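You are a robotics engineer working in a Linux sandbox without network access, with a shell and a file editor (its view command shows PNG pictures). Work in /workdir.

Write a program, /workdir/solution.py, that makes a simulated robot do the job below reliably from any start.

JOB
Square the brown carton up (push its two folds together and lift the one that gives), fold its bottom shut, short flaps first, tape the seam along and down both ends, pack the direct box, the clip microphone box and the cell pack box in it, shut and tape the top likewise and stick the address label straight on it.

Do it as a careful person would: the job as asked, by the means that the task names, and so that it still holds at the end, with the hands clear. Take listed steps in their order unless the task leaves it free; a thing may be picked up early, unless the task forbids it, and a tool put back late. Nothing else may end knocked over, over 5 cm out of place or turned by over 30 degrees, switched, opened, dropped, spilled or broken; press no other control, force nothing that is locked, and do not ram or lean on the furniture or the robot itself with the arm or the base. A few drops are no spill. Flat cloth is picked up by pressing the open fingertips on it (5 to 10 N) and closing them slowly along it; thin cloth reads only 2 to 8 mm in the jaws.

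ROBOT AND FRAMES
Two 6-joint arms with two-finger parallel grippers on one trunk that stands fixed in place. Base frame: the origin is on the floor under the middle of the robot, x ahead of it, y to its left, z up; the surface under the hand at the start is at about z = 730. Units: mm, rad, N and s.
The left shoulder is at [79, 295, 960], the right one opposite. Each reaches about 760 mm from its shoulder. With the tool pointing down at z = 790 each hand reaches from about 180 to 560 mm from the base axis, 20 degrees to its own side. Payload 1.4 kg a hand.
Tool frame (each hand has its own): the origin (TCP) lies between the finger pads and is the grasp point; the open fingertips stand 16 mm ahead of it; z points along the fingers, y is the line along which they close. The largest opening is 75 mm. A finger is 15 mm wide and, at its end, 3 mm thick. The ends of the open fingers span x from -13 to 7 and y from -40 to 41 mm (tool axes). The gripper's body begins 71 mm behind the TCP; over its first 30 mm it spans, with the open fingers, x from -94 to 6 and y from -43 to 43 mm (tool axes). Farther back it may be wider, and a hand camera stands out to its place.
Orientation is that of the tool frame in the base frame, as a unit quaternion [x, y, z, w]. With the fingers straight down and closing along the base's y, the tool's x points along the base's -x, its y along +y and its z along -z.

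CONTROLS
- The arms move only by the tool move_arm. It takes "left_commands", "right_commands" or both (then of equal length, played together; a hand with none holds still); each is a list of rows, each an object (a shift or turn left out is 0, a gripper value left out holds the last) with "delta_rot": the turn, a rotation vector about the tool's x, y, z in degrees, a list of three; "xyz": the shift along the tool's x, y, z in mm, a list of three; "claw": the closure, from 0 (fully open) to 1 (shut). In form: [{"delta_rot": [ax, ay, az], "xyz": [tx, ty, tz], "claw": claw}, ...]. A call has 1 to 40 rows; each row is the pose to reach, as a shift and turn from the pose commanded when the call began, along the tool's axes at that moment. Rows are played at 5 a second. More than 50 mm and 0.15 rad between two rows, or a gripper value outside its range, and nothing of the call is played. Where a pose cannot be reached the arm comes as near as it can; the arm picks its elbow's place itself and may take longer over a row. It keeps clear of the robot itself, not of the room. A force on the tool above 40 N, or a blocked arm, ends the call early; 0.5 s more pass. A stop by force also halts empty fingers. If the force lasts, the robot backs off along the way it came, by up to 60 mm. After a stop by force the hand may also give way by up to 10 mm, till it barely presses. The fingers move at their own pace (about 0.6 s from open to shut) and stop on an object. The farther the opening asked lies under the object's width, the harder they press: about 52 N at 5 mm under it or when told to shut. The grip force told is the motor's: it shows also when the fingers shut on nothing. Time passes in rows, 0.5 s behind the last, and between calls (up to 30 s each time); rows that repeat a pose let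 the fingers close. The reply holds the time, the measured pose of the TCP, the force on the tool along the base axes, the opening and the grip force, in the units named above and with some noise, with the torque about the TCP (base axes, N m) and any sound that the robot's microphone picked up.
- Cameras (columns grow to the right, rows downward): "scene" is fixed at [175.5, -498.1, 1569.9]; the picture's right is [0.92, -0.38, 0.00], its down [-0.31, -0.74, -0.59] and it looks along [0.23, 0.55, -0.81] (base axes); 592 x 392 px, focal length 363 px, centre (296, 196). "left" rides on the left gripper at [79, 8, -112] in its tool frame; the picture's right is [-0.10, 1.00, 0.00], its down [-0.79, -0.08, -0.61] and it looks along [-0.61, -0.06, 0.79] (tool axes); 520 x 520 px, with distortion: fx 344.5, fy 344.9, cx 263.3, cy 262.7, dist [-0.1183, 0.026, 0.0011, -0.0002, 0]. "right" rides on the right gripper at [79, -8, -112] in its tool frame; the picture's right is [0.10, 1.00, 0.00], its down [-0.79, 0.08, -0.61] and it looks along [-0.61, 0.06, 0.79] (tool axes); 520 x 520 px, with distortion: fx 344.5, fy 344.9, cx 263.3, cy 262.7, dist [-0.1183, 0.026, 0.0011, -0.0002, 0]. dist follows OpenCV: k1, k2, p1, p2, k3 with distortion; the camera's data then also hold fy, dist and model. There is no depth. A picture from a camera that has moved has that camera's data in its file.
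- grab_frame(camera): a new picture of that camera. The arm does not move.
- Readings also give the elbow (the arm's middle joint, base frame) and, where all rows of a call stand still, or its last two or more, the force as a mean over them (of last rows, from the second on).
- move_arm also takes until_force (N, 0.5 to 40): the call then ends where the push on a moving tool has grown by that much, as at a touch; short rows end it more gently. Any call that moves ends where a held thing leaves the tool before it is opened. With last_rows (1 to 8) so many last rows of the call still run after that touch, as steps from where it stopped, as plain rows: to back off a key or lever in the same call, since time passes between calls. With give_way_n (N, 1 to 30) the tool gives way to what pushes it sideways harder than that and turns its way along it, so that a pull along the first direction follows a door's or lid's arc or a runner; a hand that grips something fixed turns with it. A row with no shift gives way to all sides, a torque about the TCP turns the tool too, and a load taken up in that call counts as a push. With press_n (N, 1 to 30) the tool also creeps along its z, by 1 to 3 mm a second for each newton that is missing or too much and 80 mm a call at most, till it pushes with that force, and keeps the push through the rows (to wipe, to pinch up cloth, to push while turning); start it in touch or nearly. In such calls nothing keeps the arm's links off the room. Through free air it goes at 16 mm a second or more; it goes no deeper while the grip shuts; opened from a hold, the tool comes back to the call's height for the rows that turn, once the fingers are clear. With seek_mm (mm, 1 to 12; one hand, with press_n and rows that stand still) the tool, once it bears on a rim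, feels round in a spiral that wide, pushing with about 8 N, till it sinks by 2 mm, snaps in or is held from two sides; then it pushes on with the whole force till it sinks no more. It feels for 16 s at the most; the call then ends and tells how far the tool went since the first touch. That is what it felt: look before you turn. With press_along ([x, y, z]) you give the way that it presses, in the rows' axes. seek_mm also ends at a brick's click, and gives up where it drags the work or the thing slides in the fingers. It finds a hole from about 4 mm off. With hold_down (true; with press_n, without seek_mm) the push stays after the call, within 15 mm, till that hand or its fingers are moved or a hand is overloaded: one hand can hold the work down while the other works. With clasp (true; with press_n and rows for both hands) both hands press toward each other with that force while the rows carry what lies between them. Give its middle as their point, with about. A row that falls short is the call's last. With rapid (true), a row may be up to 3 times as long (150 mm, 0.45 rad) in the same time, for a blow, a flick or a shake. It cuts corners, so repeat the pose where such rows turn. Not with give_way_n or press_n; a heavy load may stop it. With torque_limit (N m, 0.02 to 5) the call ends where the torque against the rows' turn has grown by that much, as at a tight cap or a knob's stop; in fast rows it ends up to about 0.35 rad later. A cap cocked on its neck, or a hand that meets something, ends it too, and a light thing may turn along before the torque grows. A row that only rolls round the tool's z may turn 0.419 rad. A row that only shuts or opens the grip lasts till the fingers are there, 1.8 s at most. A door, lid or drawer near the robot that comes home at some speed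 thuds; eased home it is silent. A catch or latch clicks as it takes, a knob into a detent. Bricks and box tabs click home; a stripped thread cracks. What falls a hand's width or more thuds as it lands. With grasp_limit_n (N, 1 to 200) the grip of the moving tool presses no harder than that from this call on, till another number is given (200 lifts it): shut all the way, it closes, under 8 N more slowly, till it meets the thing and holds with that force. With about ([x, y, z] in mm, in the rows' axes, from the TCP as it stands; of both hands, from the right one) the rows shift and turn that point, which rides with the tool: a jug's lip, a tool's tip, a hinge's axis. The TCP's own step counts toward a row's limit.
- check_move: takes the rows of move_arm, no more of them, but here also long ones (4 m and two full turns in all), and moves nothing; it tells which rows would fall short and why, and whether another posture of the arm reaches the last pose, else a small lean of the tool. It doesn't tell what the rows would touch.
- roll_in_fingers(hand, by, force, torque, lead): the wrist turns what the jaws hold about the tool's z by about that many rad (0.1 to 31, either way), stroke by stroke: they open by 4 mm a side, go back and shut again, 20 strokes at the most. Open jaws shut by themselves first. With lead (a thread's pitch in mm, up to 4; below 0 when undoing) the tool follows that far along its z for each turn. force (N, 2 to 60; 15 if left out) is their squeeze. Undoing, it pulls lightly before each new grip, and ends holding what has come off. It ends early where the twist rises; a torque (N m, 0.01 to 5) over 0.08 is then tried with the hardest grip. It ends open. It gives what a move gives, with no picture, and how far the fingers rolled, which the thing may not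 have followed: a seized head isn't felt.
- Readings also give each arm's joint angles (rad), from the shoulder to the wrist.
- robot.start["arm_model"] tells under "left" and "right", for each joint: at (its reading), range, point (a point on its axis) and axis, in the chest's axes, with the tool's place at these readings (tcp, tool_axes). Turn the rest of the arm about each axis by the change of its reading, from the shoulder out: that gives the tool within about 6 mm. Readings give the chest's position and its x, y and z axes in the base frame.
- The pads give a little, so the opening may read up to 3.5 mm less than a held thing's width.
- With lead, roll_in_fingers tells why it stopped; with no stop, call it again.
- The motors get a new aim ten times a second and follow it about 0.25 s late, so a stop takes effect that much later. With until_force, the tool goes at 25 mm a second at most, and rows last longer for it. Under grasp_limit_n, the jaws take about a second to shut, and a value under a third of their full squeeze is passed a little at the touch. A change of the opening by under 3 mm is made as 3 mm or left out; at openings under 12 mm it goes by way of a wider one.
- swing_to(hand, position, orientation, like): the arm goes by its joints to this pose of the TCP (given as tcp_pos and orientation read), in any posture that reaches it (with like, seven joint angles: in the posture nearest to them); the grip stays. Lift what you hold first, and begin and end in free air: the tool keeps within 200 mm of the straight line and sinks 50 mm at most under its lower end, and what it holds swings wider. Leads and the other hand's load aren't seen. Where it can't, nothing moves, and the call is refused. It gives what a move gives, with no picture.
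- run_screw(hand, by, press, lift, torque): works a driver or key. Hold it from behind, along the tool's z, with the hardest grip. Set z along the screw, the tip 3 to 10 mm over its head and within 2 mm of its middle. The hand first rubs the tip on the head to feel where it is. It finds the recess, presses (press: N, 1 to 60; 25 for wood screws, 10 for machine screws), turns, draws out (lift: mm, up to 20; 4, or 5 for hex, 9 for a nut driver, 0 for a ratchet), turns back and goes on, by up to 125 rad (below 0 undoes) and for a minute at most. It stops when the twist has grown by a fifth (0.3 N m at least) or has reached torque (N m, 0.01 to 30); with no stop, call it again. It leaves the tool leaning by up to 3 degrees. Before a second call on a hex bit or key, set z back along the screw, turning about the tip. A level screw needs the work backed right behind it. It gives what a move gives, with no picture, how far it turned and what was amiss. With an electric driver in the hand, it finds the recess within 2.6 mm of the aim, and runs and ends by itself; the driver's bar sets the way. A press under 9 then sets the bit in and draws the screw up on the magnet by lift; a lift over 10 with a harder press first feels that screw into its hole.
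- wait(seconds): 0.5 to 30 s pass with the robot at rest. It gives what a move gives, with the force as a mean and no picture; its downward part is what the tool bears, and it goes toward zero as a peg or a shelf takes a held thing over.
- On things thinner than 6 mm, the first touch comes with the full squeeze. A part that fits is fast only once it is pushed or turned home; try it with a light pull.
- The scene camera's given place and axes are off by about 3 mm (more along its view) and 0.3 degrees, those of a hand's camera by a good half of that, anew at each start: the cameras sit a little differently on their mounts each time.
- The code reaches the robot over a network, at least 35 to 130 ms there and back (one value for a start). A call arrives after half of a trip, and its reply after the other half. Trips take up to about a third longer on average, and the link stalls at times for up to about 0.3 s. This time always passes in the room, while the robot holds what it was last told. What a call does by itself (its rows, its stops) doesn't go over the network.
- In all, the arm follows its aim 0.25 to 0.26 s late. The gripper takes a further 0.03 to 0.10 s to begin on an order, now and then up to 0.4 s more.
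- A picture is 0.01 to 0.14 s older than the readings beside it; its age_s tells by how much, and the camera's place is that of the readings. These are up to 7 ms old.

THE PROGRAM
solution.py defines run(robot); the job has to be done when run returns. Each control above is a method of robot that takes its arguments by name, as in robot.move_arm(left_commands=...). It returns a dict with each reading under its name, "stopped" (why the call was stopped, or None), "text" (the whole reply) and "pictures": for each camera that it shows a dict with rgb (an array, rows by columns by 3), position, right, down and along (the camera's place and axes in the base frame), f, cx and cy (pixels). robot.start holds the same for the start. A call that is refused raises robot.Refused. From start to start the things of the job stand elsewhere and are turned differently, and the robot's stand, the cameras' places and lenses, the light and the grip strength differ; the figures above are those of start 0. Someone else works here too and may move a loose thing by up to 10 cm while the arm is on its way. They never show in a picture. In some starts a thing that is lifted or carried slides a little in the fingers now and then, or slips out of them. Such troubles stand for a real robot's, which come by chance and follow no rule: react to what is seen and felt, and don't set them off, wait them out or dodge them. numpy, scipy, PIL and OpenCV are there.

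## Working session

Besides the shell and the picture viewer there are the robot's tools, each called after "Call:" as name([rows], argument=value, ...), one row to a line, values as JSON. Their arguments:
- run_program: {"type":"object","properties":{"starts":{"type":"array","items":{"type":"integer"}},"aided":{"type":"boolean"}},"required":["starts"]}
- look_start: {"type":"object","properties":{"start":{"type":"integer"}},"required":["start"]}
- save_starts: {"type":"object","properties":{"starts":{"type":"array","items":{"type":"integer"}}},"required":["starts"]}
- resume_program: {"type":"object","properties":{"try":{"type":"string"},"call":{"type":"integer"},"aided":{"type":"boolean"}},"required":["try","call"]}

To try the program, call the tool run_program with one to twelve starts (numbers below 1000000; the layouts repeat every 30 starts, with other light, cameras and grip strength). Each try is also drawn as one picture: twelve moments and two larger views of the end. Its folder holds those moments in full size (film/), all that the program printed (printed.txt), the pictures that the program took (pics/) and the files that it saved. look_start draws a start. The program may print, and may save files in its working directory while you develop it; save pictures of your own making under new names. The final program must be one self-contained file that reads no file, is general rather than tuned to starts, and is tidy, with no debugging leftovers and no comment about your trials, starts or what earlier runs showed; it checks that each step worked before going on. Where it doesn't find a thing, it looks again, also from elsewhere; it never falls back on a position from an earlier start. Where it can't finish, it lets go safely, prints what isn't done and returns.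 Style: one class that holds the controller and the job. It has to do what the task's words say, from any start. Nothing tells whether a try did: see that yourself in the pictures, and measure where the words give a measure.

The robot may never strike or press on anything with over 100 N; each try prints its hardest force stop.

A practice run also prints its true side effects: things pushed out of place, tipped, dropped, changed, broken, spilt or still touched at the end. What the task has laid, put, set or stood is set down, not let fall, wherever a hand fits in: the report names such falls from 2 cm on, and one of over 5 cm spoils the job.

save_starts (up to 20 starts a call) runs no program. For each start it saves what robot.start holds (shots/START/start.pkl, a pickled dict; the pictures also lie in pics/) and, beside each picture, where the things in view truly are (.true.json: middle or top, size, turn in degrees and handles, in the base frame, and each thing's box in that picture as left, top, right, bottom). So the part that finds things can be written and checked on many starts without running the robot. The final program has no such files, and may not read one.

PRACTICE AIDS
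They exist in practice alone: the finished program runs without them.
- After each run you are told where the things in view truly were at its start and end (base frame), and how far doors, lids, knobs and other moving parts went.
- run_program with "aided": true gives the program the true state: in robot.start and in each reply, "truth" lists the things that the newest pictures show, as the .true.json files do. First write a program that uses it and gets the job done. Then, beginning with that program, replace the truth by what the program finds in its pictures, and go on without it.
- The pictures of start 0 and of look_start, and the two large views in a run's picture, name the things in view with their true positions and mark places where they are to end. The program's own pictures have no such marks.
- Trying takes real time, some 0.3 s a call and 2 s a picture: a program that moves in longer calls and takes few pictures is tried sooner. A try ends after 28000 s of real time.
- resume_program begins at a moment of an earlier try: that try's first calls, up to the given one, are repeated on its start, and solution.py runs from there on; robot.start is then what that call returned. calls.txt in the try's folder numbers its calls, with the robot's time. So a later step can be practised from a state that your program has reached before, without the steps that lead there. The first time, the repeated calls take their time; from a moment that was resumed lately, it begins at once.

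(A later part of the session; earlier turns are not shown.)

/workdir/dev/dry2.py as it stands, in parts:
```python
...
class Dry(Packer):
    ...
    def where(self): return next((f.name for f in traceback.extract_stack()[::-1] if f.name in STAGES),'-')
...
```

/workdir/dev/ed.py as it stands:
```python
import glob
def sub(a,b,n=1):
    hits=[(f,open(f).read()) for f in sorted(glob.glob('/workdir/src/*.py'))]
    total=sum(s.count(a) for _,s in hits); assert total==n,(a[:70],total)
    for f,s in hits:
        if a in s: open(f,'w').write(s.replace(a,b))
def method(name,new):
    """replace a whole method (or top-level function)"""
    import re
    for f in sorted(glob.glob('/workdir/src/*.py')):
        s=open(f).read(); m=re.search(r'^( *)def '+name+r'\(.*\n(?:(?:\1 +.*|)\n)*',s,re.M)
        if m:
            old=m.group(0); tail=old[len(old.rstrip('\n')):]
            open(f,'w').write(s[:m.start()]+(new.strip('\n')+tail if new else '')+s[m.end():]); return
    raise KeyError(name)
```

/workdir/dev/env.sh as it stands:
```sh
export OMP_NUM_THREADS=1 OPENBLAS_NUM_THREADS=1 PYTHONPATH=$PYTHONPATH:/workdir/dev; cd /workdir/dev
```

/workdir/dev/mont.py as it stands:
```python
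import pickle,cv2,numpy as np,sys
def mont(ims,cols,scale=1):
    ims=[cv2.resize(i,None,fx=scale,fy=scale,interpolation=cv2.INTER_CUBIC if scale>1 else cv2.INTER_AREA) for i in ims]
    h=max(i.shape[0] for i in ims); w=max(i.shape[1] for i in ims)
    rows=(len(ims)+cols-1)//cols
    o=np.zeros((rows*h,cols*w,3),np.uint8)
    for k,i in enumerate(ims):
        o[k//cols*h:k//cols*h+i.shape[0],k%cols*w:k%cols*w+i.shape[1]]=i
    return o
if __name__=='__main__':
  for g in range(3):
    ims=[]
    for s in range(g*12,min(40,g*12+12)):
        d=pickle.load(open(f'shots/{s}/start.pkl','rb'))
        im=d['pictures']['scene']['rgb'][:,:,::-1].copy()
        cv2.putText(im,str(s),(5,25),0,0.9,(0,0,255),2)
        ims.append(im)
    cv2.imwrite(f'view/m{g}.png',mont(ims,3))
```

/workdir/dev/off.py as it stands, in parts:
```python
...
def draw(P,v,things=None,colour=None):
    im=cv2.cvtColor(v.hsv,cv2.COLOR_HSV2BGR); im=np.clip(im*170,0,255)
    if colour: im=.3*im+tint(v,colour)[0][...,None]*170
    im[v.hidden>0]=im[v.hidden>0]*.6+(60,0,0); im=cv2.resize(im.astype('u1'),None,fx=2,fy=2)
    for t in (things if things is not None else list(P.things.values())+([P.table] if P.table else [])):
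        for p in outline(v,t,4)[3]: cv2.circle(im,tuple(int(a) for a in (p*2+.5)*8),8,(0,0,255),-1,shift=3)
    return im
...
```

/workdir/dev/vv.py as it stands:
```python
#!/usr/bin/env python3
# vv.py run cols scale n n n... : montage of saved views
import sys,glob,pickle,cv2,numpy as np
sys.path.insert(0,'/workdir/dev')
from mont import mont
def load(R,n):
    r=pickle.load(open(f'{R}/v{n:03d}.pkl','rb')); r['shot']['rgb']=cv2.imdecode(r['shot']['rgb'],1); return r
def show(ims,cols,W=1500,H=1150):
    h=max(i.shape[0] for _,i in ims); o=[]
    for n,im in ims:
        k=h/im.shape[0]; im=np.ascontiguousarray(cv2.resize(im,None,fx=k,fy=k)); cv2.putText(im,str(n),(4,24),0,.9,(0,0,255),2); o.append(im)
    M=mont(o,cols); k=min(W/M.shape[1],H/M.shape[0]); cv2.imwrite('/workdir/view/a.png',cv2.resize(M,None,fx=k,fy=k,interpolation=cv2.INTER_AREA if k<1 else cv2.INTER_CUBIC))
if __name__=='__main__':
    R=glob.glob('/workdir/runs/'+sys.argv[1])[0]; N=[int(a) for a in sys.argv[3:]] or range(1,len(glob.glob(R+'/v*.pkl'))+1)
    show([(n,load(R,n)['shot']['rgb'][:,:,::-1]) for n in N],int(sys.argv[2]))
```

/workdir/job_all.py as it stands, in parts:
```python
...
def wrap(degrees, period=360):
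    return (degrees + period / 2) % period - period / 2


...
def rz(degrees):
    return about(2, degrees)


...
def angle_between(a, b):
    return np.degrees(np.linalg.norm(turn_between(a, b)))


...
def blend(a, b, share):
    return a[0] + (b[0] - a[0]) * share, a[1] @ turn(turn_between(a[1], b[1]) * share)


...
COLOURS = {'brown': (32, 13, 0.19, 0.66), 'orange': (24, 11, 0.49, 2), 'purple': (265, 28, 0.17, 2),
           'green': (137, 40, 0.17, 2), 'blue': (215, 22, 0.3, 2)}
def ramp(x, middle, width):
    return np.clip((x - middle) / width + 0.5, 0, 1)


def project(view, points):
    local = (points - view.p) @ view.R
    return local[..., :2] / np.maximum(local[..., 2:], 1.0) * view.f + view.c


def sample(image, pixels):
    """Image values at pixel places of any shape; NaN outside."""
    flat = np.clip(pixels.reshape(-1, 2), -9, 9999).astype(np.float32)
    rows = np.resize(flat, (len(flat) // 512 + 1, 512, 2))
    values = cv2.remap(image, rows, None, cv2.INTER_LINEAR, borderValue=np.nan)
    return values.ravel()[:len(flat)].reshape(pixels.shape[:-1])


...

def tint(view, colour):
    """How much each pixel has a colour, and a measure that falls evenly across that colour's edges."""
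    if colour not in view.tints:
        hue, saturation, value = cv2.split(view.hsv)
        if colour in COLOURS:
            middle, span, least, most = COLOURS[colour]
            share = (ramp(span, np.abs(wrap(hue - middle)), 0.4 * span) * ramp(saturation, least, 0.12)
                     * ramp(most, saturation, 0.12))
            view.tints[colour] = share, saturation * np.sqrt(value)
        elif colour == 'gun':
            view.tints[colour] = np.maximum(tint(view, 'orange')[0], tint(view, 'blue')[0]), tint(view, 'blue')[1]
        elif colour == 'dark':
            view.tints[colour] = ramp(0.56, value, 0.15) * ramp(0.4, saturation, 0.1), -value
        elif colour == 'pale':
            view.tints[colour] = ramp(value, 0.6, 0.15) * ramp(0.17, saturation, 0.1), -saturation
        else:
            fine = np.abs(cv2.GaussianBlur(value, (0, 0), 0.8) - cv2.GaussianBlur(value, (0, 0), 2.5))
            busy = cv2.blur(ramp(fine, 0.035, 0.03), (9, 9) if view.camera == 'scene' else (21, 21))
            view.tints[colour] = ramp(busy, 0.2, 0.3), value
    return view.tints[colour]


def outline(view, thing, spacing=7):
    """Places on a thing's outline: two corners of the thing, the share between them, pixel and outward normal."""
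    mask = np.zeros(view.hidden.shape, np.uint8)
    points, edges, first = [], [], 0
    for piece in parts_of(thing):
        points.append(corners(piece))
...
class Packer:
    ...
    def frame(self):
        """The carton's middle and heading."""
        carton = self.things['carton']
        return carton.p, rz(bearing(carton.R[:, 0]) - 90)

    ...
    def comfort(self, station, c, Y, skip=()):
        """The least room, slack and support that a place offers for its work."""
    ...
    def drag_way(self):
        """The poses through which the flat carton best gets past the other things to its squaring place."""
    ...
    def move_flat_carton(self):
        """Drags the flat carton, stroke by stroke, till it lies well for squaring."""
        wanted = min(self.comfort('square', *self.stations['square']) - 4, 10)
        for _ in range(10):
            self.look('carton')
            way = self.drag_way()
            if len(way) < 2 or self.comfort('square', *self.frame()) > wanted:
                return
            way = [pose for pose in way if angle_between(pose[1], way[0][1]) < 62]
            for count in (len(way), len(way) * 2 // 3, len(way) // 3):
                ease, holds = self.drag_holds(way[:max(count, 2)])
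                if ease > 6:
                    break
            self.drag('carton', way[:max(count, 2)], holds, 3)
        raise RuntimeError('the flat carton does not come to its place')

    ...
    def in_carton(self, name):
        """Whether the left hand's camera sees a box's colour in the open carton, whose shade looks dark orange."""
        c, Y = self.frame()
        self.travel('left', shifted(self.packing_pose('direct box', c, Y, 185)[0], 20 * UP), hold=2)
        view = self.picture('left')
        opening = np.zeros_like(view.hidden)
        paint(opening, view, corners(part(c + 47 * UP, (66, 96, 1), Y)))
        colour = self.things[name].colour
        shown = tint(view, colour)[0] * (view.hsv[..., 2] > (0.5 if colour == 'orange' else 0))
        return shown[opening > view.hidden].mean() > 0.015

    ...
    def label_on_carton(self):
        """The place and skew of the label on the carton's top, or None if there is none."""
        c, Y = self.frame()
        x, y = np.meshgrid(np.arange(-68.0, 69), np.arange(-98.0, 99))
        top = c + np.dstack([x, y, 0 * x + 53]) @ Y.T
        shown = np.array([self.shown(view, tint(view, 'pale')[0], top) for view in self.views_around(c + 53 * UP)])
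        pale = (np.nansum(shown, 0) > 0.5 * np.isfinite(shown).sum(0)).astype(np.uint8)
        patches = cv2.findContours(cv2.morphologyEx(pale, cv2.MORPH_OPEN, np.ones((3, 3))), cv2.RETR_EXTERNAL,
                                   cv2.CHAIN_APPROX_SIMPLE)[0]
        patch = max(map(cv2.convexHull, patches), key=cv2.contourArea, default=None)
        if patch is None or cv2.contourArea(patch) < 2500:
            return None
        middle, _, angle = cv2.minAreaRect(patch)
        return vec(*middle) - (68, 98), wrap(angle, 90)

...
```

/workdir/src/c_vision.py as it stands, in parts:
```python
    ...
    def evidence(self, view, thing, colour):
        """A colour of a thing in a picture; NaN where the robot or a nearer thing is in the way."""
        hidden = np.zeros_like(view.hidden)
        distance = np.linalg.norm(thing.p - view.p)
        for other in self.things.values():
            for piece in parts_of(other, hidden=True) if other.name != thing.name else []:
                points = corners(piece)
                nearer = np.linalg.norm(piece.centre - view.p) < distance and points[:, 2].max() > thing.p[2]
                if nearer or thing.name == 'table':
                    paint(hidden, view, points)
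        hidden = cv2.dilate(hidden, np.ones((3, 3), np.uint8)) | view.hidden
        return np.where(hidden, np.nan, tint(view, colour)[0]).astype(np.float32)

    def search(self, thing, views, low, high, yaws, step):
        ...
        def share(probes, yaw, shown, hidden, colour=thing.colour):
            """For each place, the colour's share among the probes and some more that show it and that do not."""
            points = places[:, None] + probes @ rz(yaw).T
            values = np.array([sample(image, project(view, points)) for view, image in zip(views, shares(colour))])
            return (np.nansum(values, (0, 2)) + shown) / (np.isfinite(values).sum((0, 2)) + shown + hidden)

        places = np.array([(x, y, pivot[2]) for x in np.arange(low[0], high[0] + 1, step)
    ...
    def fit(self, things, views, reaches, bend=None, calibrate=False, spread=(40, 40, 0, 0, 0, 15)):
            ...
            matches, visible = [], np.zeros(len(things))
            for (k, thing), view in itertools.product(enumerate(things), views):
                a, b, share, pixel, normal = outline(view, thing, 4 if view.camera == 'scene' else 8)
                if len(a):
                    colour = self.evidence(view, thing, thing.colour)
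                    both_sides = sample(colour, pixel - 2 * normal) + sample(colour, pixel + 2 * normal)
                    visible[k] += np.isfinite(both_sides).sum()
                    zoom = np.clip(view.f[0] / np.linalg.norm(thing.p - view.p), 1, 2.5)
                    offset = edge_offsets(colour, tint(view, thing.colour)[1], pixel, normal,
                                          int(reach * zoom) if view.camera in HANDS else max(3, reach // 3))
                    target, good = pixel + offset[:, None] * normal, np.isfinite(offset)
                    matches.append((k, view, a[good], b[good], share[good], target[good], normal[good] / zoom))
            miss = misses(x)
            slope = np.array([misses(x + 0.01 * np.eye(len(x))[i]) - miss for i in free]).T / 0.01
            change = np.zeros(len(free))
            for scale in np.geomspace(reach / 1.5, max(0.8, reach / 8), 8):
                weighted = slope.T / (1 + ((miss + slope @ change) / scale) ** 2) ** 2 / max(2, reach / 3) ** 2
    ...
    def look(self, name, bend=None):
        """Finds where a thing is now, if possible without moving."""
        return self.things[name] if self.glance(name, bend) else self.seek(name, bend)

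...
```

View /workdir/runs/096_start101/film.png

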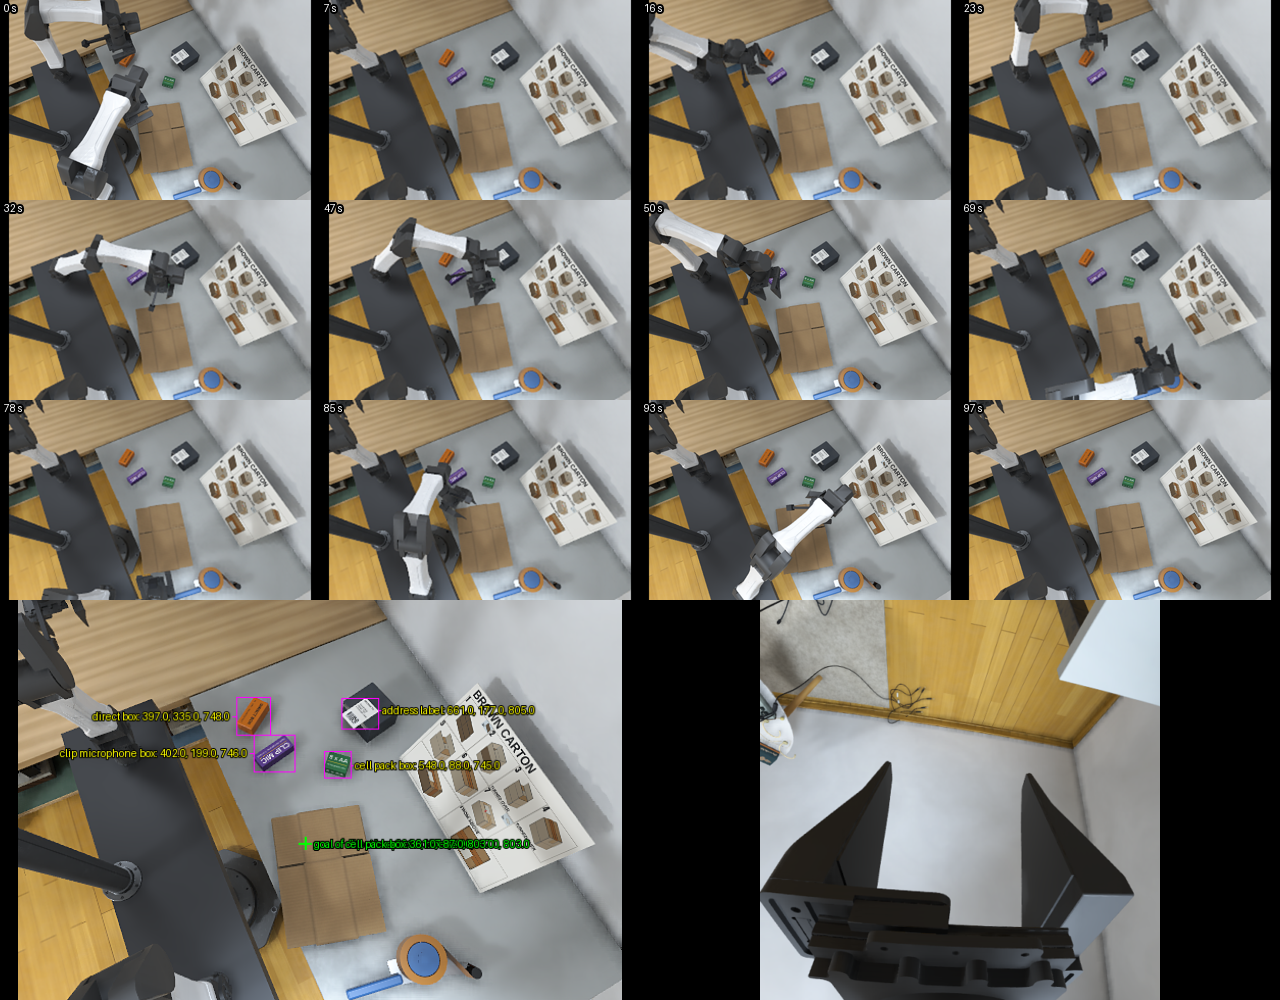

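```bash
. /workdir/dev/env.sh; grep -n "tint(" ../src/*.py *.py | grep -v "^../src/a_pictures" | cut -c1-170; cat > /tmp/e1.py <<'EOF'
from ed import *
method('tint','''
def tint(view, colour):
    """How much each pixel has a colour, from 0 to 1."""
    if colour not in view.tints:
        hue, saturation, value = cv2.split(view.hsv)
        if colour in COLOURS:
            middle, span, least, most = COLOURS[colour]
            share = (ramp(span, np.abs(wrap(hue - middle)), 0.4 * span) * ramp(saturation, least, 0.12)
                     * ramp(most, saturation, 0.12))
        elif colour == 'gun':
            share = np.maximum(tint(view, 'orange'), tint(view, 'blue'))
        elif colour == 'dark':
            share = ramp(0.56, value, 0.15) * ramp(0.4, saturation, 0.1)
        elif colour == 'pale':
            share = ramp(value, 0.6, 0.15) * ramp(0.17, saturation, 0.1)
        else:
            fine = np.abs(cv2.GaussianBlur(value, (0, 0), 0.8) - cv2.GaussianBlur(value, (0, 0), 2.5))
            share = ramp(cv2.blur(ramp(fine, 0.035, 0.03), (9, 9) if view.camera == 'scene' else (21, 21)), 0.2, 0.3)
        view.tints[colour] = (255 * share).round().astype(np.uint8)
    return view.tints[colour].astype(np.float32) / 255


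def contrast(view, colour):
    """A measure that falls evenly across the edges of a colour."""
    _, saturation, value = cv2.split(view.hsv)
    return -value if colour == 'dark' else -saturation if colour == 'pale' else saturation * np.sqrt(value)
''')
sub("np.where(hidden, np.nan, tint(view, colour)[0])","np.where(hidden, np.nan, tint(view, colour))")
sub("tint(view, thing.colour)[1]","contrast(view, thing.colour)")
sub("tint(view, colour)[0] *","tint(view, colour) *")
sub("tint(view, 'pale')[0]","tint(view, 'pale')")
sub("""            points = places[:, None] + probes @ rz(yaw).T
            values = np.array([sample(image, project(view, points)) for view, image in zip(views, shares(colour))])
            return (np.nansum(values, (0, 2)) + shown) / (np.isfinite(values).sum((0, 2)) + shown + hidden)
""","""            points, count = places[:, None] + probes @ rz(yaw).T, shown + hidden
            for view, image in zip(views, shares(colour)):
                values = sample(image, project(view, points))
                shown, count = shown + np.nansum(values, 1), count + np.isfinite(values).sum(1)
            return shown / count
""")
EOF
python3 /tmp/e1.py; sed -i 's/tint(v,colour)\[0\]/tint(v,colour)/' off.py; python3 mem.py 71; time python3 o1.py 'S_*' | cut -c1-170
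```

```text
../src/c_vision.py:71:        return np.where(hidden, np.nan, tint(view, colour)[0]).astype(np.float32)
../src/c_vision.py:155:                    offset = edge_offsets(colour, tint(view, thing.colour)[1], pixel, normal,
../src/h_pack.py:12:        shown = tint(view, colour)[0] * (view.hsv[..., 2] > (0.5 if colour == 'orange' else 0))
../src/h_pack.py:149:        shown = np.array([self.shown(view, tint(view, 'pale')[0], top) for view in self.views_around(c + 53 * UP)])
e1.py:3:sub('''        shown = tint(view, self.things[name].colour)[0][opening > view.hidden]
e1.py:6:        shown = tint(view, colour)[0] * (view.hsv[..., 2] > (0.5 if colour == 'orange' else 0))
e2.py:5:sub("return np.where(hidden, np.nan, tint(view, thing.colour)[0]).astype(np.float32)","return np.where(hidden, np.nan, tint(view, colour)[0]).astype(np.float32)")
ic.py:16:        h,s,val=cv2.split(v.hsv); o=f"{(tint(v,'orange')[0]*(val>.55))[m].mean():.3f}"
o2.py:17:            o=edge_offsets(P.evidence(v,t),tint(v,t.colour)[1],px,n,8); X=points_of(t); X=X[a]*(1-sh)+X[b]*sh; d=(X-v.p)@v.R[:,2]/v.f[0]; L=(X-t.p)@t.R
o3.py:27:                o=edge_offsets(P.evidence(v,t),tint(v,t.colour)[1],px,nn,8); g=np.isfinite(o); M.append((t,v,a[g],b[g],sh[g],(px+o[:,None]*nn)[g],nn[g]))
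o4.py:22:                o=edge_offsets(P.evidence(v,t),tint(v,t.colour)[1],px,nn,8); g=np.isfinite(o); Q=points_of(t); L.append(np.c_[(Q[a]*(1-sh)+Q[b]*sh),px+o[:,None]*
o5.py:22:                o=edge_offsets(P.evidence(v,t),tint(v,t.colour)[1],px,nn,8); g=np.isfinite(o); Q=points_of(t); L.append(np.c_[(Q[a]*(1-sh)+Q[b]*sh),px+o[:,None]*
off.py:18:    if colour: im=.3*im+tint(v,colour)[0][...,None]*170
import (86, 85)
views (190, 190)
  search gun base 108 peak 175 after 120 (259, 272)
  search feeder base 120 peak 171 after 126 (266, 274)
  search leaflet base 126 peak 160 after 131 (266, 274)
  search table base 131 peak 164 after 137 (266, 274)
recognised (266, 274)
  viewpoints  base 0 peak 37 after 0 (267, 274)
end (267, 274)
 30 25s C[-4.2 2.8]-.2/.96 gu[-4 4]-1/.8 fe[-5 1]-1/.8 le[-41 -1]1/.0 di[-2 3]0/.9 cl[-2 4]-0/1.0 ce[-3 4]-1/1.0 T[240 494]0/.6
 36 24s C[-9.8 -.9]-.5/.95 gu[-12  0]-1/.7 fe[-9 -1]0/.8 le[-46 10]0/.0 di[-9 1]-1/.9 cl[-8 1]-0/1.0 ce[-7 -0]-0/1.0 T[235 494]0/.6
 44 31s C[.9 .8]-.2/.93 gu[-0 3]-0/.6 fe[1 -1]-0/.6 le[-34 -1]0/.0 di[2 -0]-1/.8 cl[1 1]1/.8 ce[1 1]-0/1.0 T[197 456]0/.4
 46 25s C[-9.1 -.6]-.4/.94 gu[-12  2]-0/.7 fe[-11 -2]-0/.7 le[-50 -4]0/.0 di[-8 -0]-0/1.0 cl[-8 -1]0/.9 ce[-8 -0]0/.9 T[240 442]-0/.6
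 47 27s C[3.7 -.1].1/.96 gu[3 -1]-1/.8 fe[5 -1]0/.7 le[-31  8]0/.0 di[4 -1]0/.9 cl[4 -1]-0/.9 ce[3 -1]-0/1.0 T[251 344]0/.6
 49 26s C[-3.5 .6]-.4/.91 gu[-6 4]-0/.8 fe[-7 -1]-1/.8 le ? di[-4 1]-1/1.0 cl[-2 2]0/1.0 ce[-4 1]0/.9 T[344 342]0/.5
 51 26s C[6.6 .7]-.0/.96 gu[6 3]-0/.8 fe[5 1]-0/.7 le ? di[6 2]-0/1.0 cl[6 1]-1/.9 ce[6 2]0/.9 T[352 344]0/.6
 52 25s C[-5.7 1.9].1/.91 gu[-5 2]-0/.8 fe[-8 2]-1/.8 le[-49 -4]0/.0 di[-6 4]0/.9 cl[-5 2]0/.9 ce[-6 2]0/1.0 T[389 293]0/.6
 53 25s C[.2 .1]-.1/.90 gu[1 1]1/.8 fe[-2 1]1/.6 le[-37 -1]1/.0 di[1 0]-0/.9 cl[-0 1]-0/1.0 ce[-1 1]-0/.9 T[194 295]0/.5
 54 25s C[-4.8 3.6].2/.93 gu[-5 2]-0/.8 fe[-7 5]0/.8 le[-50 10]2/.0 di[-6 3]0/.9 cl[-5 4]0/.9 ce[-6 4]0/.9 T[291 299]0/.6
 56 26s C[-2.2 -1.3].1/.95 gu[-2 -1]0/.8 fe[-2 -0]0/.6 le[-44  2]0/.0 di[-1 -1]1/.9 cl[-0 -1]1/1.0 ce[1 -0]-2/.9 T[244 444]0/.7
 57 28s C[1.2 -1.3]-.0/.87 gu[-0 1]1/.8 fe[-1 0]-1/.6 le[-38 17]0/.0 di[1 -1]-1/.8 cl[1 -1]0/.9 ce[1 -1]-0/1.0 T[297 431]0/.6
 58 24s C[-0  .7]-.0/.97 gu[1 -1]-1/.8 fe[-3 2]1/.7 le[-44 26]2/.0 di[-2 1]0/1.0 cl[-1 2]0/1.0 ce[-1 2]0/1.0 T[244 458]0/.5
 59 25s C[-3.3 -2.3]-.2/.96 gu[-3 -2]1/.8 fe[-4 -3]1/.7 le[-49  0]-2/.0 di[-2 -1]-0/.8 cl[-2 -1]-1/1.0 ce[-3 -2]-0/1.0 T[294 392]0/.7
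 61 26s C[-3.3 0 ]-.0/.91 gu[-5 -0]-1/.8 fe[-4 1]1/.8 le[-40  9]-1/.0 di[-4 0]-0/.9 cl[-4 -0]-0/1.0 ce[-4 0]-1/.9 T[240 443]0/.7
 62 26s C[4.1 2.1].3/.90 gu[5 4]-0/.8 fe[3 2]-0/.7 le[-33 18]1/.0 di[4 2]0/.9 cl[4 2]1/.9 ce[4 3]1/1.0 T[250 345]0/.6
 63 26s C[-7 -2.2]-.2/.89 gu[-8 1]-0/.8 fe[-8 -0]1/.7 le[-50 -4]0/.0 di[-6 0]-0/.9 cl[-6 -0]1/.9 ce[-6 0]0/.9 T[339 389]0/.7
 64 26s C[3.1 -3.2]-.0/.90 gu[4 -4]-1/.8 fe[3 -1]0/.6 le[-38  5]-1/.0 di[2 -2]0/.9 cl[2 -0]0/1.0 ce[3 -2]0/.9 T[248 393]0/.7
 65 24s C[-.4 -1.1]-.1/.96 gu[-1 1]-0/.7 fe[-0 -0]-1/.7 le[-37  9]-1/.0 di[2 -1]-0/.9 cl[1 0]-1/1.0 ce[1 -1]-1/.9 T[247 393]-0/.6
 67 28s C[-.9 2 ]-.0/.96 gu[-2 3]-0/.8 fe[-2 3]0/.7 le[-41  6]-1/.0 di[-1 3]0/.9 cl[-1 3]0/1.0 ce[-1 3]0/1.0 T[245 398]0/.6
 68 26s C[-6.2 -3.7]-.4/.95 gu[-7 -3]-1/.8 fe[-6 -3]-1/.7 le[-50  2]0/.0 di[-5 -2]-1/.9 cl[-4 -2]-1/.9 ce[-5 -3]-0/1.0 T[289 391]0/.7
 69 26s C[2.2 -2.2]-.2/.95 gu[1 -1]-1/.8 fe[1 -3]1/.7 le[-36  9]0/.0 di[3 -1]0/.9 cl[3 -2]0/1.0 ce[3 -2]-0/.9 T[299 491]0/.6
 70 29s C[2.1 3.2].1/.93 gu[1 5]0/.8 fe[1 4]0/.7 le[-35 20]-1/.0 di[1 4]0/.8 cl[1 5]-0/.9 ce[2 3]-0/.9 T[247 348]0/.6
 71 26s C[-1.4 .7].1/.89 gu[-3 4]-1/.8 fe[-4 1]-0/.7 le[-47 16]1/.0 di[-1 1]0/.9 cl[-1 2]0/1.0 ce[-1 2]1/1.0 T[244 494]-0/.5
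 72 30s C[2.6 -3.6]-.0/.95 gu[2 -6]0/.8 fe[0 -2]0/.7 le[-37  7]0/.0 di[2 -2]0/1.0 cl[2 -3]-0/.8 ce[2 -3]0/.8 T[198 392]0/.5
 73 29s C[-3.8 .4]-.1/.96 gu[-3 1]0/.8 fe[-4 -0]0/.7 le ? di[-3 2]-0/.9 cl[-3 1]1/.9 ce[-4 1]0/1.0 T[345 294]-0/.7
 75 27s C[-.2 -4.6]-.1/.92 gu[-1 -2]-1/.8 fe[-1 -5]-1/.8 le[-39  1]-1/.0 di[-0 -3]0/1.0 cl[1 -3]-1/1.0 ce[0 -4]-0/1.0 T[298 436]-0/.6
 78 27s C[-8  2.7].3/.92 gu[-6 6]0/.8 fe[-11  5]0/.9 le[-53 10]1/.0 di[-8 3]1/.9 cl[-10  4]1/.9 ce[-9 4]0/1.0 T[284 347]0/.5
 80 27s C[.8 -.9].0/.98 gu[2 -1]-0/.8 fe[-0 0]0/.7 le[-41 20]1/.0 di[1 1]0/.9 cl[1 -1]-1/.8 ce[1 1]-0/.9 T[246 393]0/.7
 85 27s C[3.2 .3].1/.96 gu[3 -1]-0/.8 fe[2 0]0/.7 le[-38 34]0/.0 di[3 1]-0/.9 cl[4 1]-0/.9 ce[3 2]0/1.0 T[249 344]0/.5
real	6m46.773s
user	13m1.862s
sys	0m11.652s
```

View /workdir/runs/096_start104/film.png

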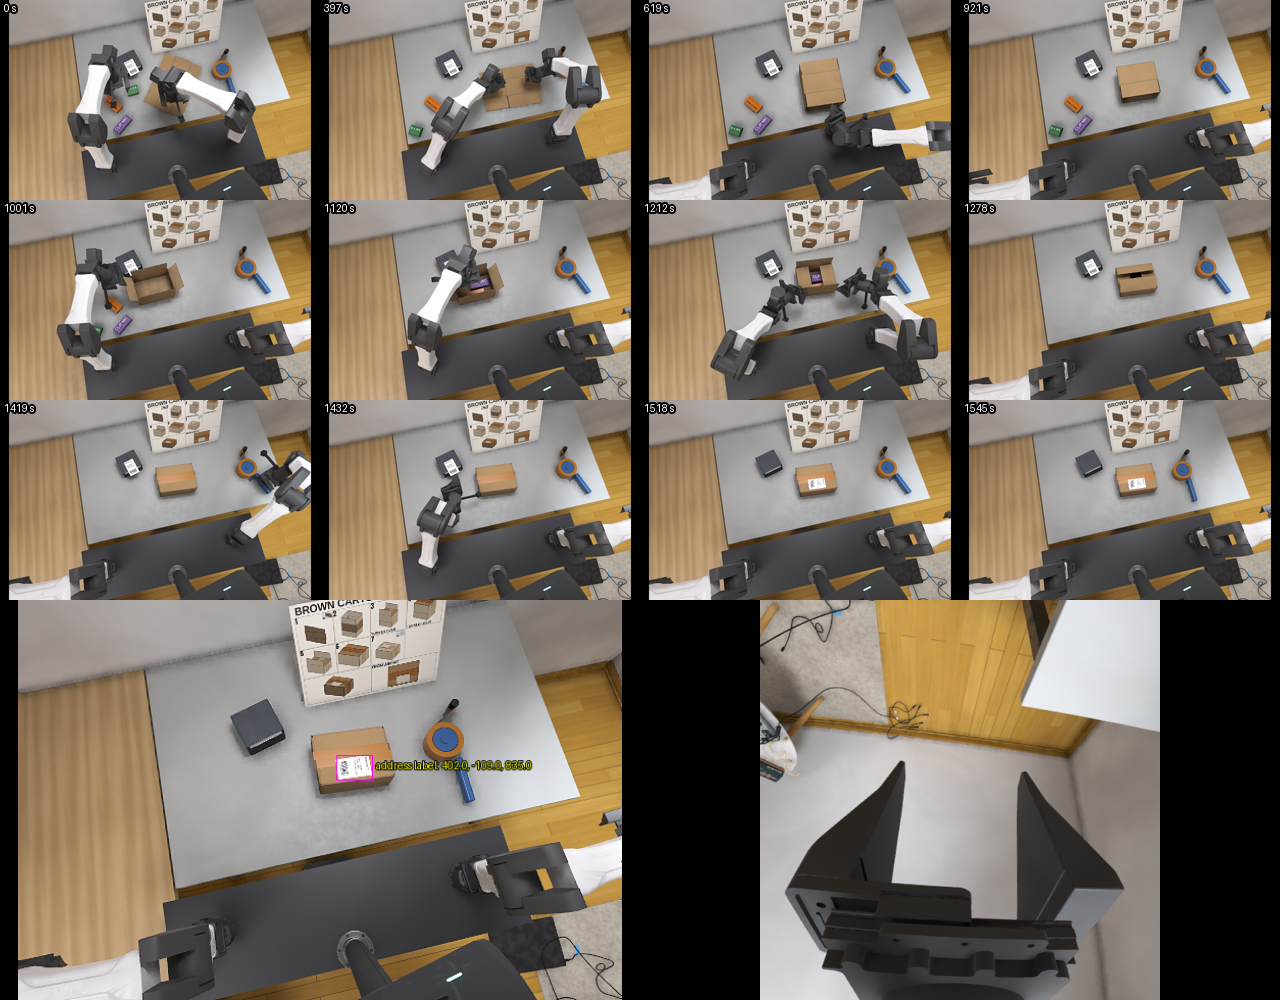

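```bash
cd /workdir; ls runs/096_start104/pics | grep png | sed -n 20,140p | tr '\n' ' '; echo; ls runs/096_start100/pics | grep png | tr '\n' ' ' | cut -c1-3000; cat dev/sc.py; cat dev/vv.py
```

```text
045_right.png 048_right.png 051_right.png 053_right.png 054_scene.png 058_scene.png 059_right.png 065_right.png 067_right.png 073_scene.png 074_right.png 078_scene.png 079_left.png 084_left.png 093_scene.png 095_left.png 099_right.png 101_scene.png 102_scene.png 103_scene.png 107_scene.png 108_left.png 109_right.png 115_scene.png 116_left.png 117_right.png 120_scene.png 121_left.png 122_right.png 127_scene.png 128_left.png 129_right.png 132_scene.png 133_left.png 134_right.png 139_scene.png 140_left.png 141_right.png 144_scene.png 145_left.png 146_right.png 151_scene.png 152_left.png 153_right.png 156_scene.png 157_left.png 158_right.png 163_scene.png 164_left.png 165_right.png 168_scene.png 169_left.png 170_right.png 175_scene.png 176_left.png 177_right.png 180_scene.png 181_left.png 182_right.png 187_scene.png 188_left.png 189_right.png 192_scene.png 193_left.png 194_right.png 199_scene.png 200_left.png 201_right.png 204_scene.png 205_left.png 206_right.png 211_scene.png 212_left.png 213_right.png 216_scene.png 217_left.png 218_right.png 229_scene.png 230_scene.png 231_scene.png 234_scene.png 235_left.png 236_right.png 241_scene.png 242_left.png 243_right.png 246_scene.png 247_left.png 248_right.png 253_scene.png 254_left.png 255_right.png 258_scene.png 259_left.png 260_right.png 265_scene.png 266_left.png 267_right.png 270_scene.png 271_left.png 272_right.png 277_scene.png 278_left.png 279_right.png 282_scene.png 283_left.png 284_right.png 289_scene.png 290_left.png 291_right.png 294_scene.png 295_left.png 296_right.png 301_scene.png 302_left.png 303_right.png 306_scene.png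 307_left.png 308_right.png 313_scene.png 314_left.png 
000_left.png 000_right.png 000_scene.png 004_scene.png 006_left.png 009_left.png 012_left.png 014_left.png 017_left.png 019_left.png 022_left.png 025_left.png 027_left.png 028_scene.png 032_right.png 035_right.png 038_right.png 040_right.png 043_right.png 045_right.png 048_right.png 050_right.png 053_right.png 055_scene.png 059_scene.png 060_right.png 067_right.png 069_right.png 075_scene.png 076_right.png 080_scene.png 081_left.png 089_left.png 091_left.png 097_scene.png 098_left.png 100_scene.png 101_left.png 108_left.png 110_left.png 116_scene.png 117_left.png 119_scene.png 120_left.png 129_left.png 131_left.png 137_scene.png 138_left.png 139_scene.png 140_left.png 143_scene.png 144_left.png 145_right.png 152_scene.png 153_left.png 154_right.png 157_scene.png 158_left.png 159_right.png 164_scene.png 165_left.png 166_right.png 169_scene.png 170_left.png 171_right.png 223_scene.png 224_right.png 226_scene.png 227_right.png 237_scene.png 238_scene.png 241_scene.png 242_left.png 243_right.png 250_scene.png 251_left.png 252_right.png 255_scene.png 256_left.png 257_right.png 267_scene.png 269_right.png 271_scene.png 273_scene.png 274_right.png 281_right.png 283_right.png 285_scene.png 286_left.png 289_right.png 300_right.png 319_right.png 339_right.png 344_scene.png 345_right.png 346_scene.png 349_scene.png 350_left.png 351_right.png 359_scene.png 360_left.png 361_right.png 364_scene.png 365_right.png 374_scene.png 375_scene.png 376_scene.png 379_scene.png 380_left.png 381_right.png 388_scene.png 389_left.png 390_right.png 393_scene.png 394_left.png 395_right.png 401_scene.png 402_left.png 404_scene.png 405_left.png 411_left.png 413_scene.png 414_left.png 415_left.png 426_left.png 428_scene.png 429_left.png 435_left.png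 437_scene.png 438_left.png 439_left.png 447_left.png 449_scene.png 450_left.png 457_left.png 459_scene.png 460_left.png 461_left.png 469_left.png 472_scene.png 473_left.png 474_right.png 480_scene.png 481_left.png 482_right.png 485_scene.png 486_left.png 487_right.png 494_scene.png 495_left.png 496_right.png 499_scene.png 500_left.png 501_right.png 510_scene.png 512_right.png 514_scene.png 516_scene.png 517_right.png 523_right.png 525_right.png 527_scene.png 528_left.png 531_right.png 542_right.png 560_right.png 580_right.png 586_scene.png 587_right.png 588_scene.png 590_scene.png 592_scene.png 593_left.png 594_scene.png 595_left.png 601_scene.png 602_left.png 603_scene.png 625_left.png 628_right.png 631_scene.png 636_scene.png 638_right.png 640_scene.png 642_scene.png 643_right.png 648_right.png 650_right.png 655_scene.png 656_right.png 657_scene.png 658_right.png 
#!/usr/bin/env python3
# sc.py cols RUN:n ... : montage of saved views from several runs (n<0 counts from the end)
from vv import *
ims=[]
for a in sys.argv[2:]:
    r,N=a.split(':'); R=glob.glob('/workdir/runs/'+r.replace('_','_start'))[0]; M=len(glob.glob(R+'/v*.pkl'))
    for n in map(int,N.split(',')):
        n=n if n>0 else M+1+n; ims.append((f"{r.split('_')[1]}:{n}",load(R,n)['shot']['rgb'][:,:,::-1]))
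show(ims,int(sys.argv[1]),1400,900)
#!/usr/bin/env python3
# vv.py run cols scale n n n... : montage of saved views
import sys,glob,pickle,cv2,numpy as np
sys.path.insert(0,'/workdir/dev')
from mont import mont
def load(R,n):
    r=pickle.load(open(f'{R}/v{n:03d}.pkl','rb')); r['shot']['rgb']=cv2.imdecode(r['shot']['rgb'],1); return r
def show(ims,cols,W=1500,H=1150):
    h=max(i.shape[0] for _,i in ims); o=[]
    for n,im in ims:
        k=h/im.shape[0]; im=np.ascontiguousarray(cv2.resize(im,None,fx=k,fy=k)); cv2.putText(im,str(n),(4,24),0,.9,(0,0,255),2); o.append(im)
    M=mont(o,cols); k=min(W/M.shape[1],H/M.shape[0]); cv2.imwrite('/workdir/view/a.png',cv2.resize(M,None,fx=k,fy=k,interpolation=cv2.INTER_AREA if k<1 else cv2.INTER_CUBIC))
if __name__=='__main__':
    R=glob.glob('/workdir/runs/'+sys.argv[1])[0]; N=[int(a) for a in sys.argv[3:]] or range(1,len(glob.glob(R+'/v*.pkl'))+1)
    show([(n,load(R,n)['shot']['rgb'][:,:,::-1]) for n in N],int(sys.argv[2]))
```

```bash
. /workdir/dev/env.sh; cat > pc.py <<'EOF'
#!/usr/bin/env python3
# pc.py cols RUN_START:n,n,... [crop=x0,y0,x1,y1]: montage of the pics/ of a run
from vv import *
ims=[]; crop=None
for a in sys.argv[2:]:
    if a.startswith('crop='): crop=list(map(int,a[5:].split(','))) if a[5:] else None; continue
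    r,N=a.split(':'); R='/workdir/runs/'+r.replace('_','_start')
    for n in map(int,N.split(',')):
        im=cv2.imread(glob.glob(f'{R}/pics/{n:03d}_*.png')[0])
        if crop: im=cv2.resize(im[crop[1]:crop[3],crop[0]:crop[2]],None,fx=2,fy=2)
        ims.append((f"{r.split('_')[1]}:{n}",im))
show(ims,int(sys.argv[1]),1400,900)
EOF
python3 pc.py 4 crop=180,50,480,270 096_104:102,115,127,139,151,163,175,187,199,211,229,241,277,313,349,356 2>&1 | tail -1; ls ../runs/096_start104/pics | grep png | sed -n 140,175p | tr '\n' ' '
```

```text
IndexError: list index out of range
314_left.png 315_right.png 318_scene.png 319_left.png 320_right.png 325_scene.png 326_left.png 327_right.png 330_scene.png 331_left.png 332_right.png 337_scene.png 338_left.png 339_right.png 342_scene.png 343_left.png 344_right.png 354_scene.png 355_scene.png 356_scene.png 359_scene.png 360_left.png 361_right.png 407_scene.png 408_right.png 410_scene.png 411_right.png 420_scene.png 421_scene.png 424_scene.png 425_left.png 426_right.png 432_scene.png 433_left.png 434_right.png 437_scene.png 
```

```bash
. /workdir/dev/env.sh; python3 pc.py 4 crop=180,50,480,270 096_104:102,115,127,139,151,163,175,187,199,211,229,241,277,313,354,356 2>&1 | tail -1
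```

```text
(no output)
```

View /workdir/view/a.png

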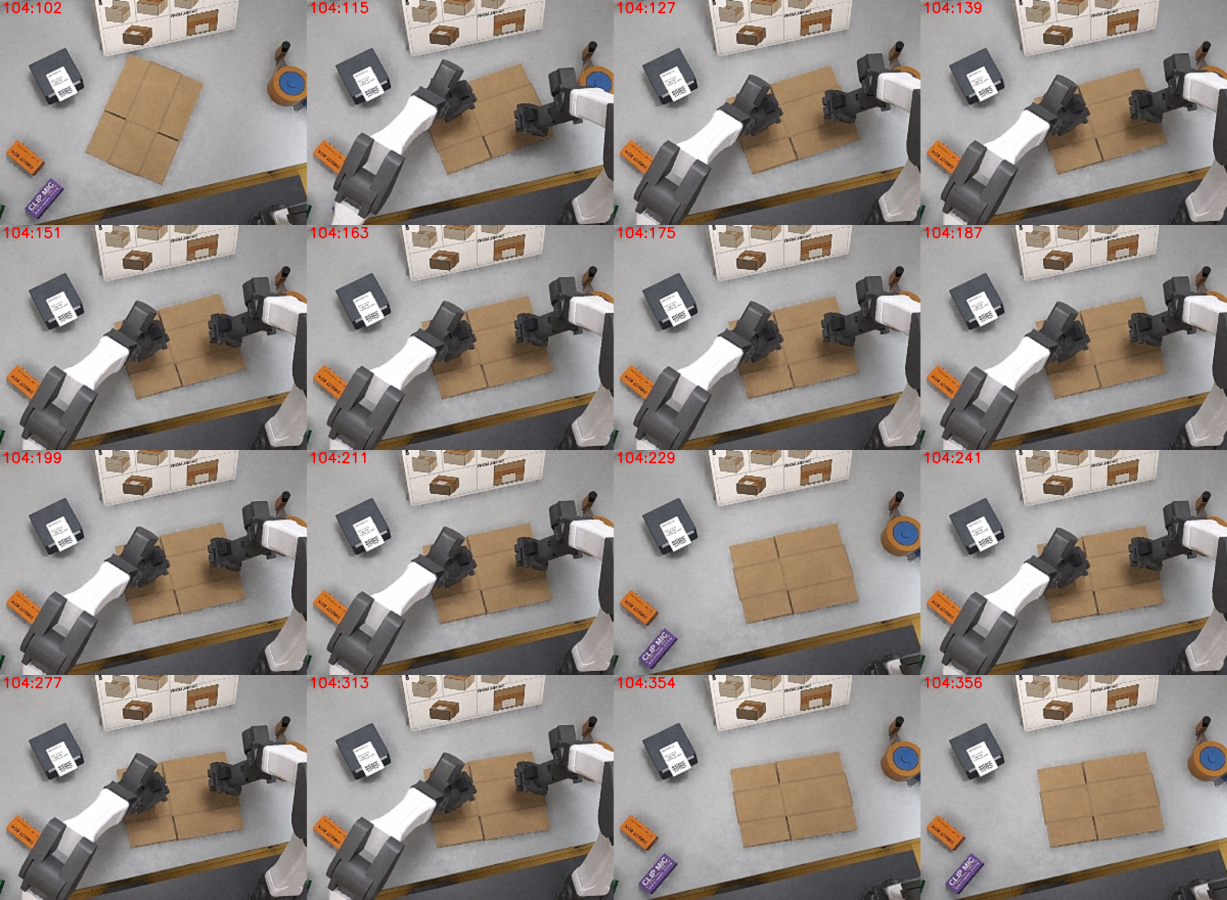

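```bash
cd /workdir; for d in runs/089_* runs/09[23]_*; do n=$(grep -c "drag carton" $d/log.txt); [ $n -gt 0 ] && echo "$(basename $d) $(grep -o "'square': '[^']*'" $d/log.txt | tail -1 | cut -d: -f2) :" $(awk '/drag carton/{f=1;c=0} f&&/see carton/{c++; if(c==2||1){match($0,/\([-0-9 ]+\) y-?[0-9]+/); s=substr($0,RSTART,RLENGTH); if(c<=2) printf "%s%s ", (c==1?"| ":"-> "), s}} /raise_fold|seat_in/{f=0}' $d/log.txt | sed 's/ 73[0-9])/)/g'); done | cut -c1-330
```

```text
089_start42  '(386 -220 -14)' : | (336 -242) y7 -> (377 -220) y-16
089_start51  '(446 -130 0)' : | (537 -277) y25 -> (464 -148) y9 | (460 -147) y8 -> (450 -129) y0
089_start53  '(369 -154 4)' : | (342 -289) y29 -> (368 -161) y5 | (368 -161) y6 -> (370 -157) y4
089_start63  '(434 -136 0)' : | (529 -207) y-0 -> (442 -135) y-1
089_start64  '(440 -130 0)' : | (422 -232) y29 -> (442 -133) y1
089_start65  '(440 -82 8)' : | (448 -247) y-7 -> (443 -87) y8
092_start42  '(377 -214 -9)' : | (335 -242) y7 -> (369 -218) y-10
092_start53  '(386 -115 9)' : | (342 -288) y29 -> (386 -119) y9
092_start67  '(440 -124 0)' : | (388 -233) y3 -> (436 -131) y-0
092_start71  '(440 -124 0)' : | (382 -166) y-17 -> (435 -129) y-2
092_start75  '(440 -133 0)' : | (531 -223) y12 -> (455 -145) y3
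092_start78  '(449 -133 0)' : | (442 -274) y14 -> (449 -146) y-2
092_start80  '(422 -142 0)' : | (491 -182) y0 -> (437 -145) y3 | (438 -147) y2 -> (431 -143) y2 | (431 -144) y1 -> (430 -143) y1
092_start85  '(431 -133 0)' : | (439 -256) y-0 -> (436 -136) y-1
093_start59  '(440 -160 -6)' : | (494 -262) y-24 -> (447 -187) y-13 | (447 -186) y-13 -> (444 -161) y-6
093_start70  '(449 -133 0)' : | (494 -263) y70 -> (429 -159) y13 | (428 -159) y14 -> (447 -135) y-1
093_start72  '(368 -187 -3)' : | (340 -243) y7 -> (364 -188) y-5
093_start73  '(440 -160 -6)' : | (486 -292) y-7 -> (453 -192) y-1 | (454 -196) y-2 -> (447 -165) y-5
```

```bash
. /workdir/dev/env.sh; cat > /tmp/e1.py <<'EOF'
from ed import *
sub("""        for _ in range(10):
            self.look('carton')
            way = self.drag_way()
            if len(way) < 2 or self.comfort('square', *self.frame()) > wanted:
                return
""","""        for stroke in range(10):
            self.look('carton')
            way = self.drag_way()
            if len(way) < 2 or self.comfort('square', *self.frame()) > wanted - 0.7 * stroke:
                return
            length = np.linalg.norm(way[-1][0] - way[0][0]) + 1.6 * angle_between(way[-1][1], way[0][1])
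            if length < 35:
                way.append(blend(way[0], way[-1], 1 + 8 / max(length, 8)))
""")
sub('''"""Drags the flat carton, stroke by stroke, till it lies well for squaring."""''',
'''"""Drags the flat carton till it lies well for squaring; short strokes go farther by the give of the arms."""''')
EOF
python3 /tmp/e1.py; python3 pc.py 4 096_100:426,447,450,457,460,461,469,472 2>&1 | tail -1
```

```text
(no output)
```

View /workdir/view/a.png

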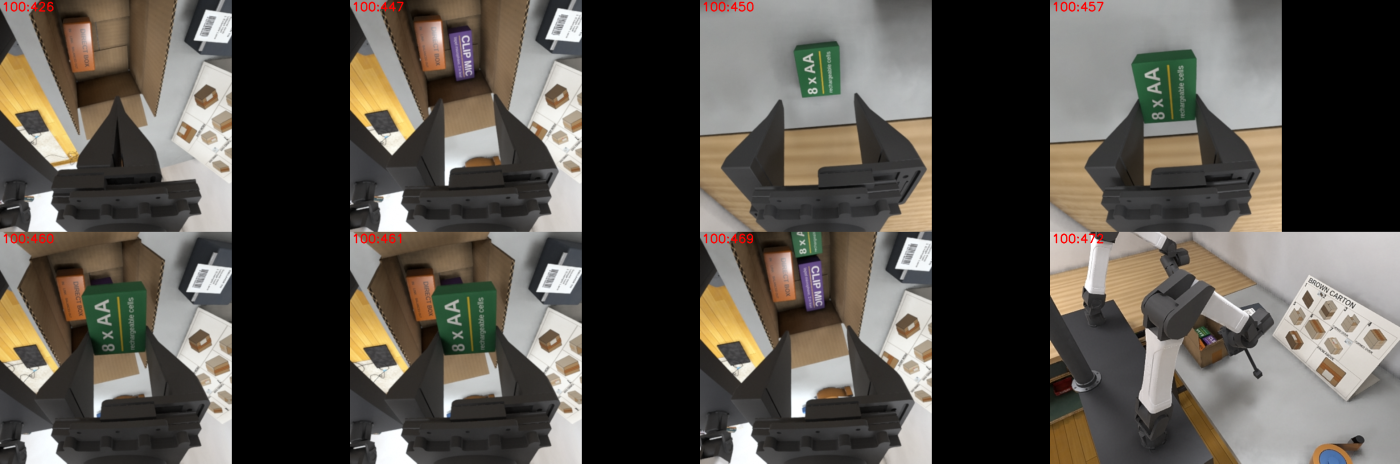

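```bash
. /workdir/dev/env.sh; python3 - <<'EOF'
import cv2,glob,numpy as np
from vv import show
ims=[]
for s in (100,102,103,104,106,107,108,109):
    R=f'/workdir/runs/096_start{s}'; best=None
    # the last left picture in which green shows after purple is in the carton
    fs=sorted(glob.glob(R+'/pics/*_left.png'))
    keep=[]
    for f in fs:
        im=cv2.imread(f); h=cv2.cvtColor(im,cv2.COLOR_BGR2HSV)
        g=((abs(h[...,0].astype(int)-68)<15)&(h[...,1]>70)&(h[...,2]>40)); p=((abs(h[...,0].astype(int)-132)<12)&(h[...,1]>70)&(h[...,2]>40))
        keep.append((g.sum(),p.sum(),f))
    big=[i for i,k in enumerate(keep) if k[0]>12000]
    f=keep[big[-1]+1][2]; ims.append((f"{s}:{f[-12:-9]}",cv2.resize(cv2.imread(f)[0:260,100:400],None,fx=2,fy=2)))
show(ims,4,1400,900)
EOF
```

```text
(no output)
```

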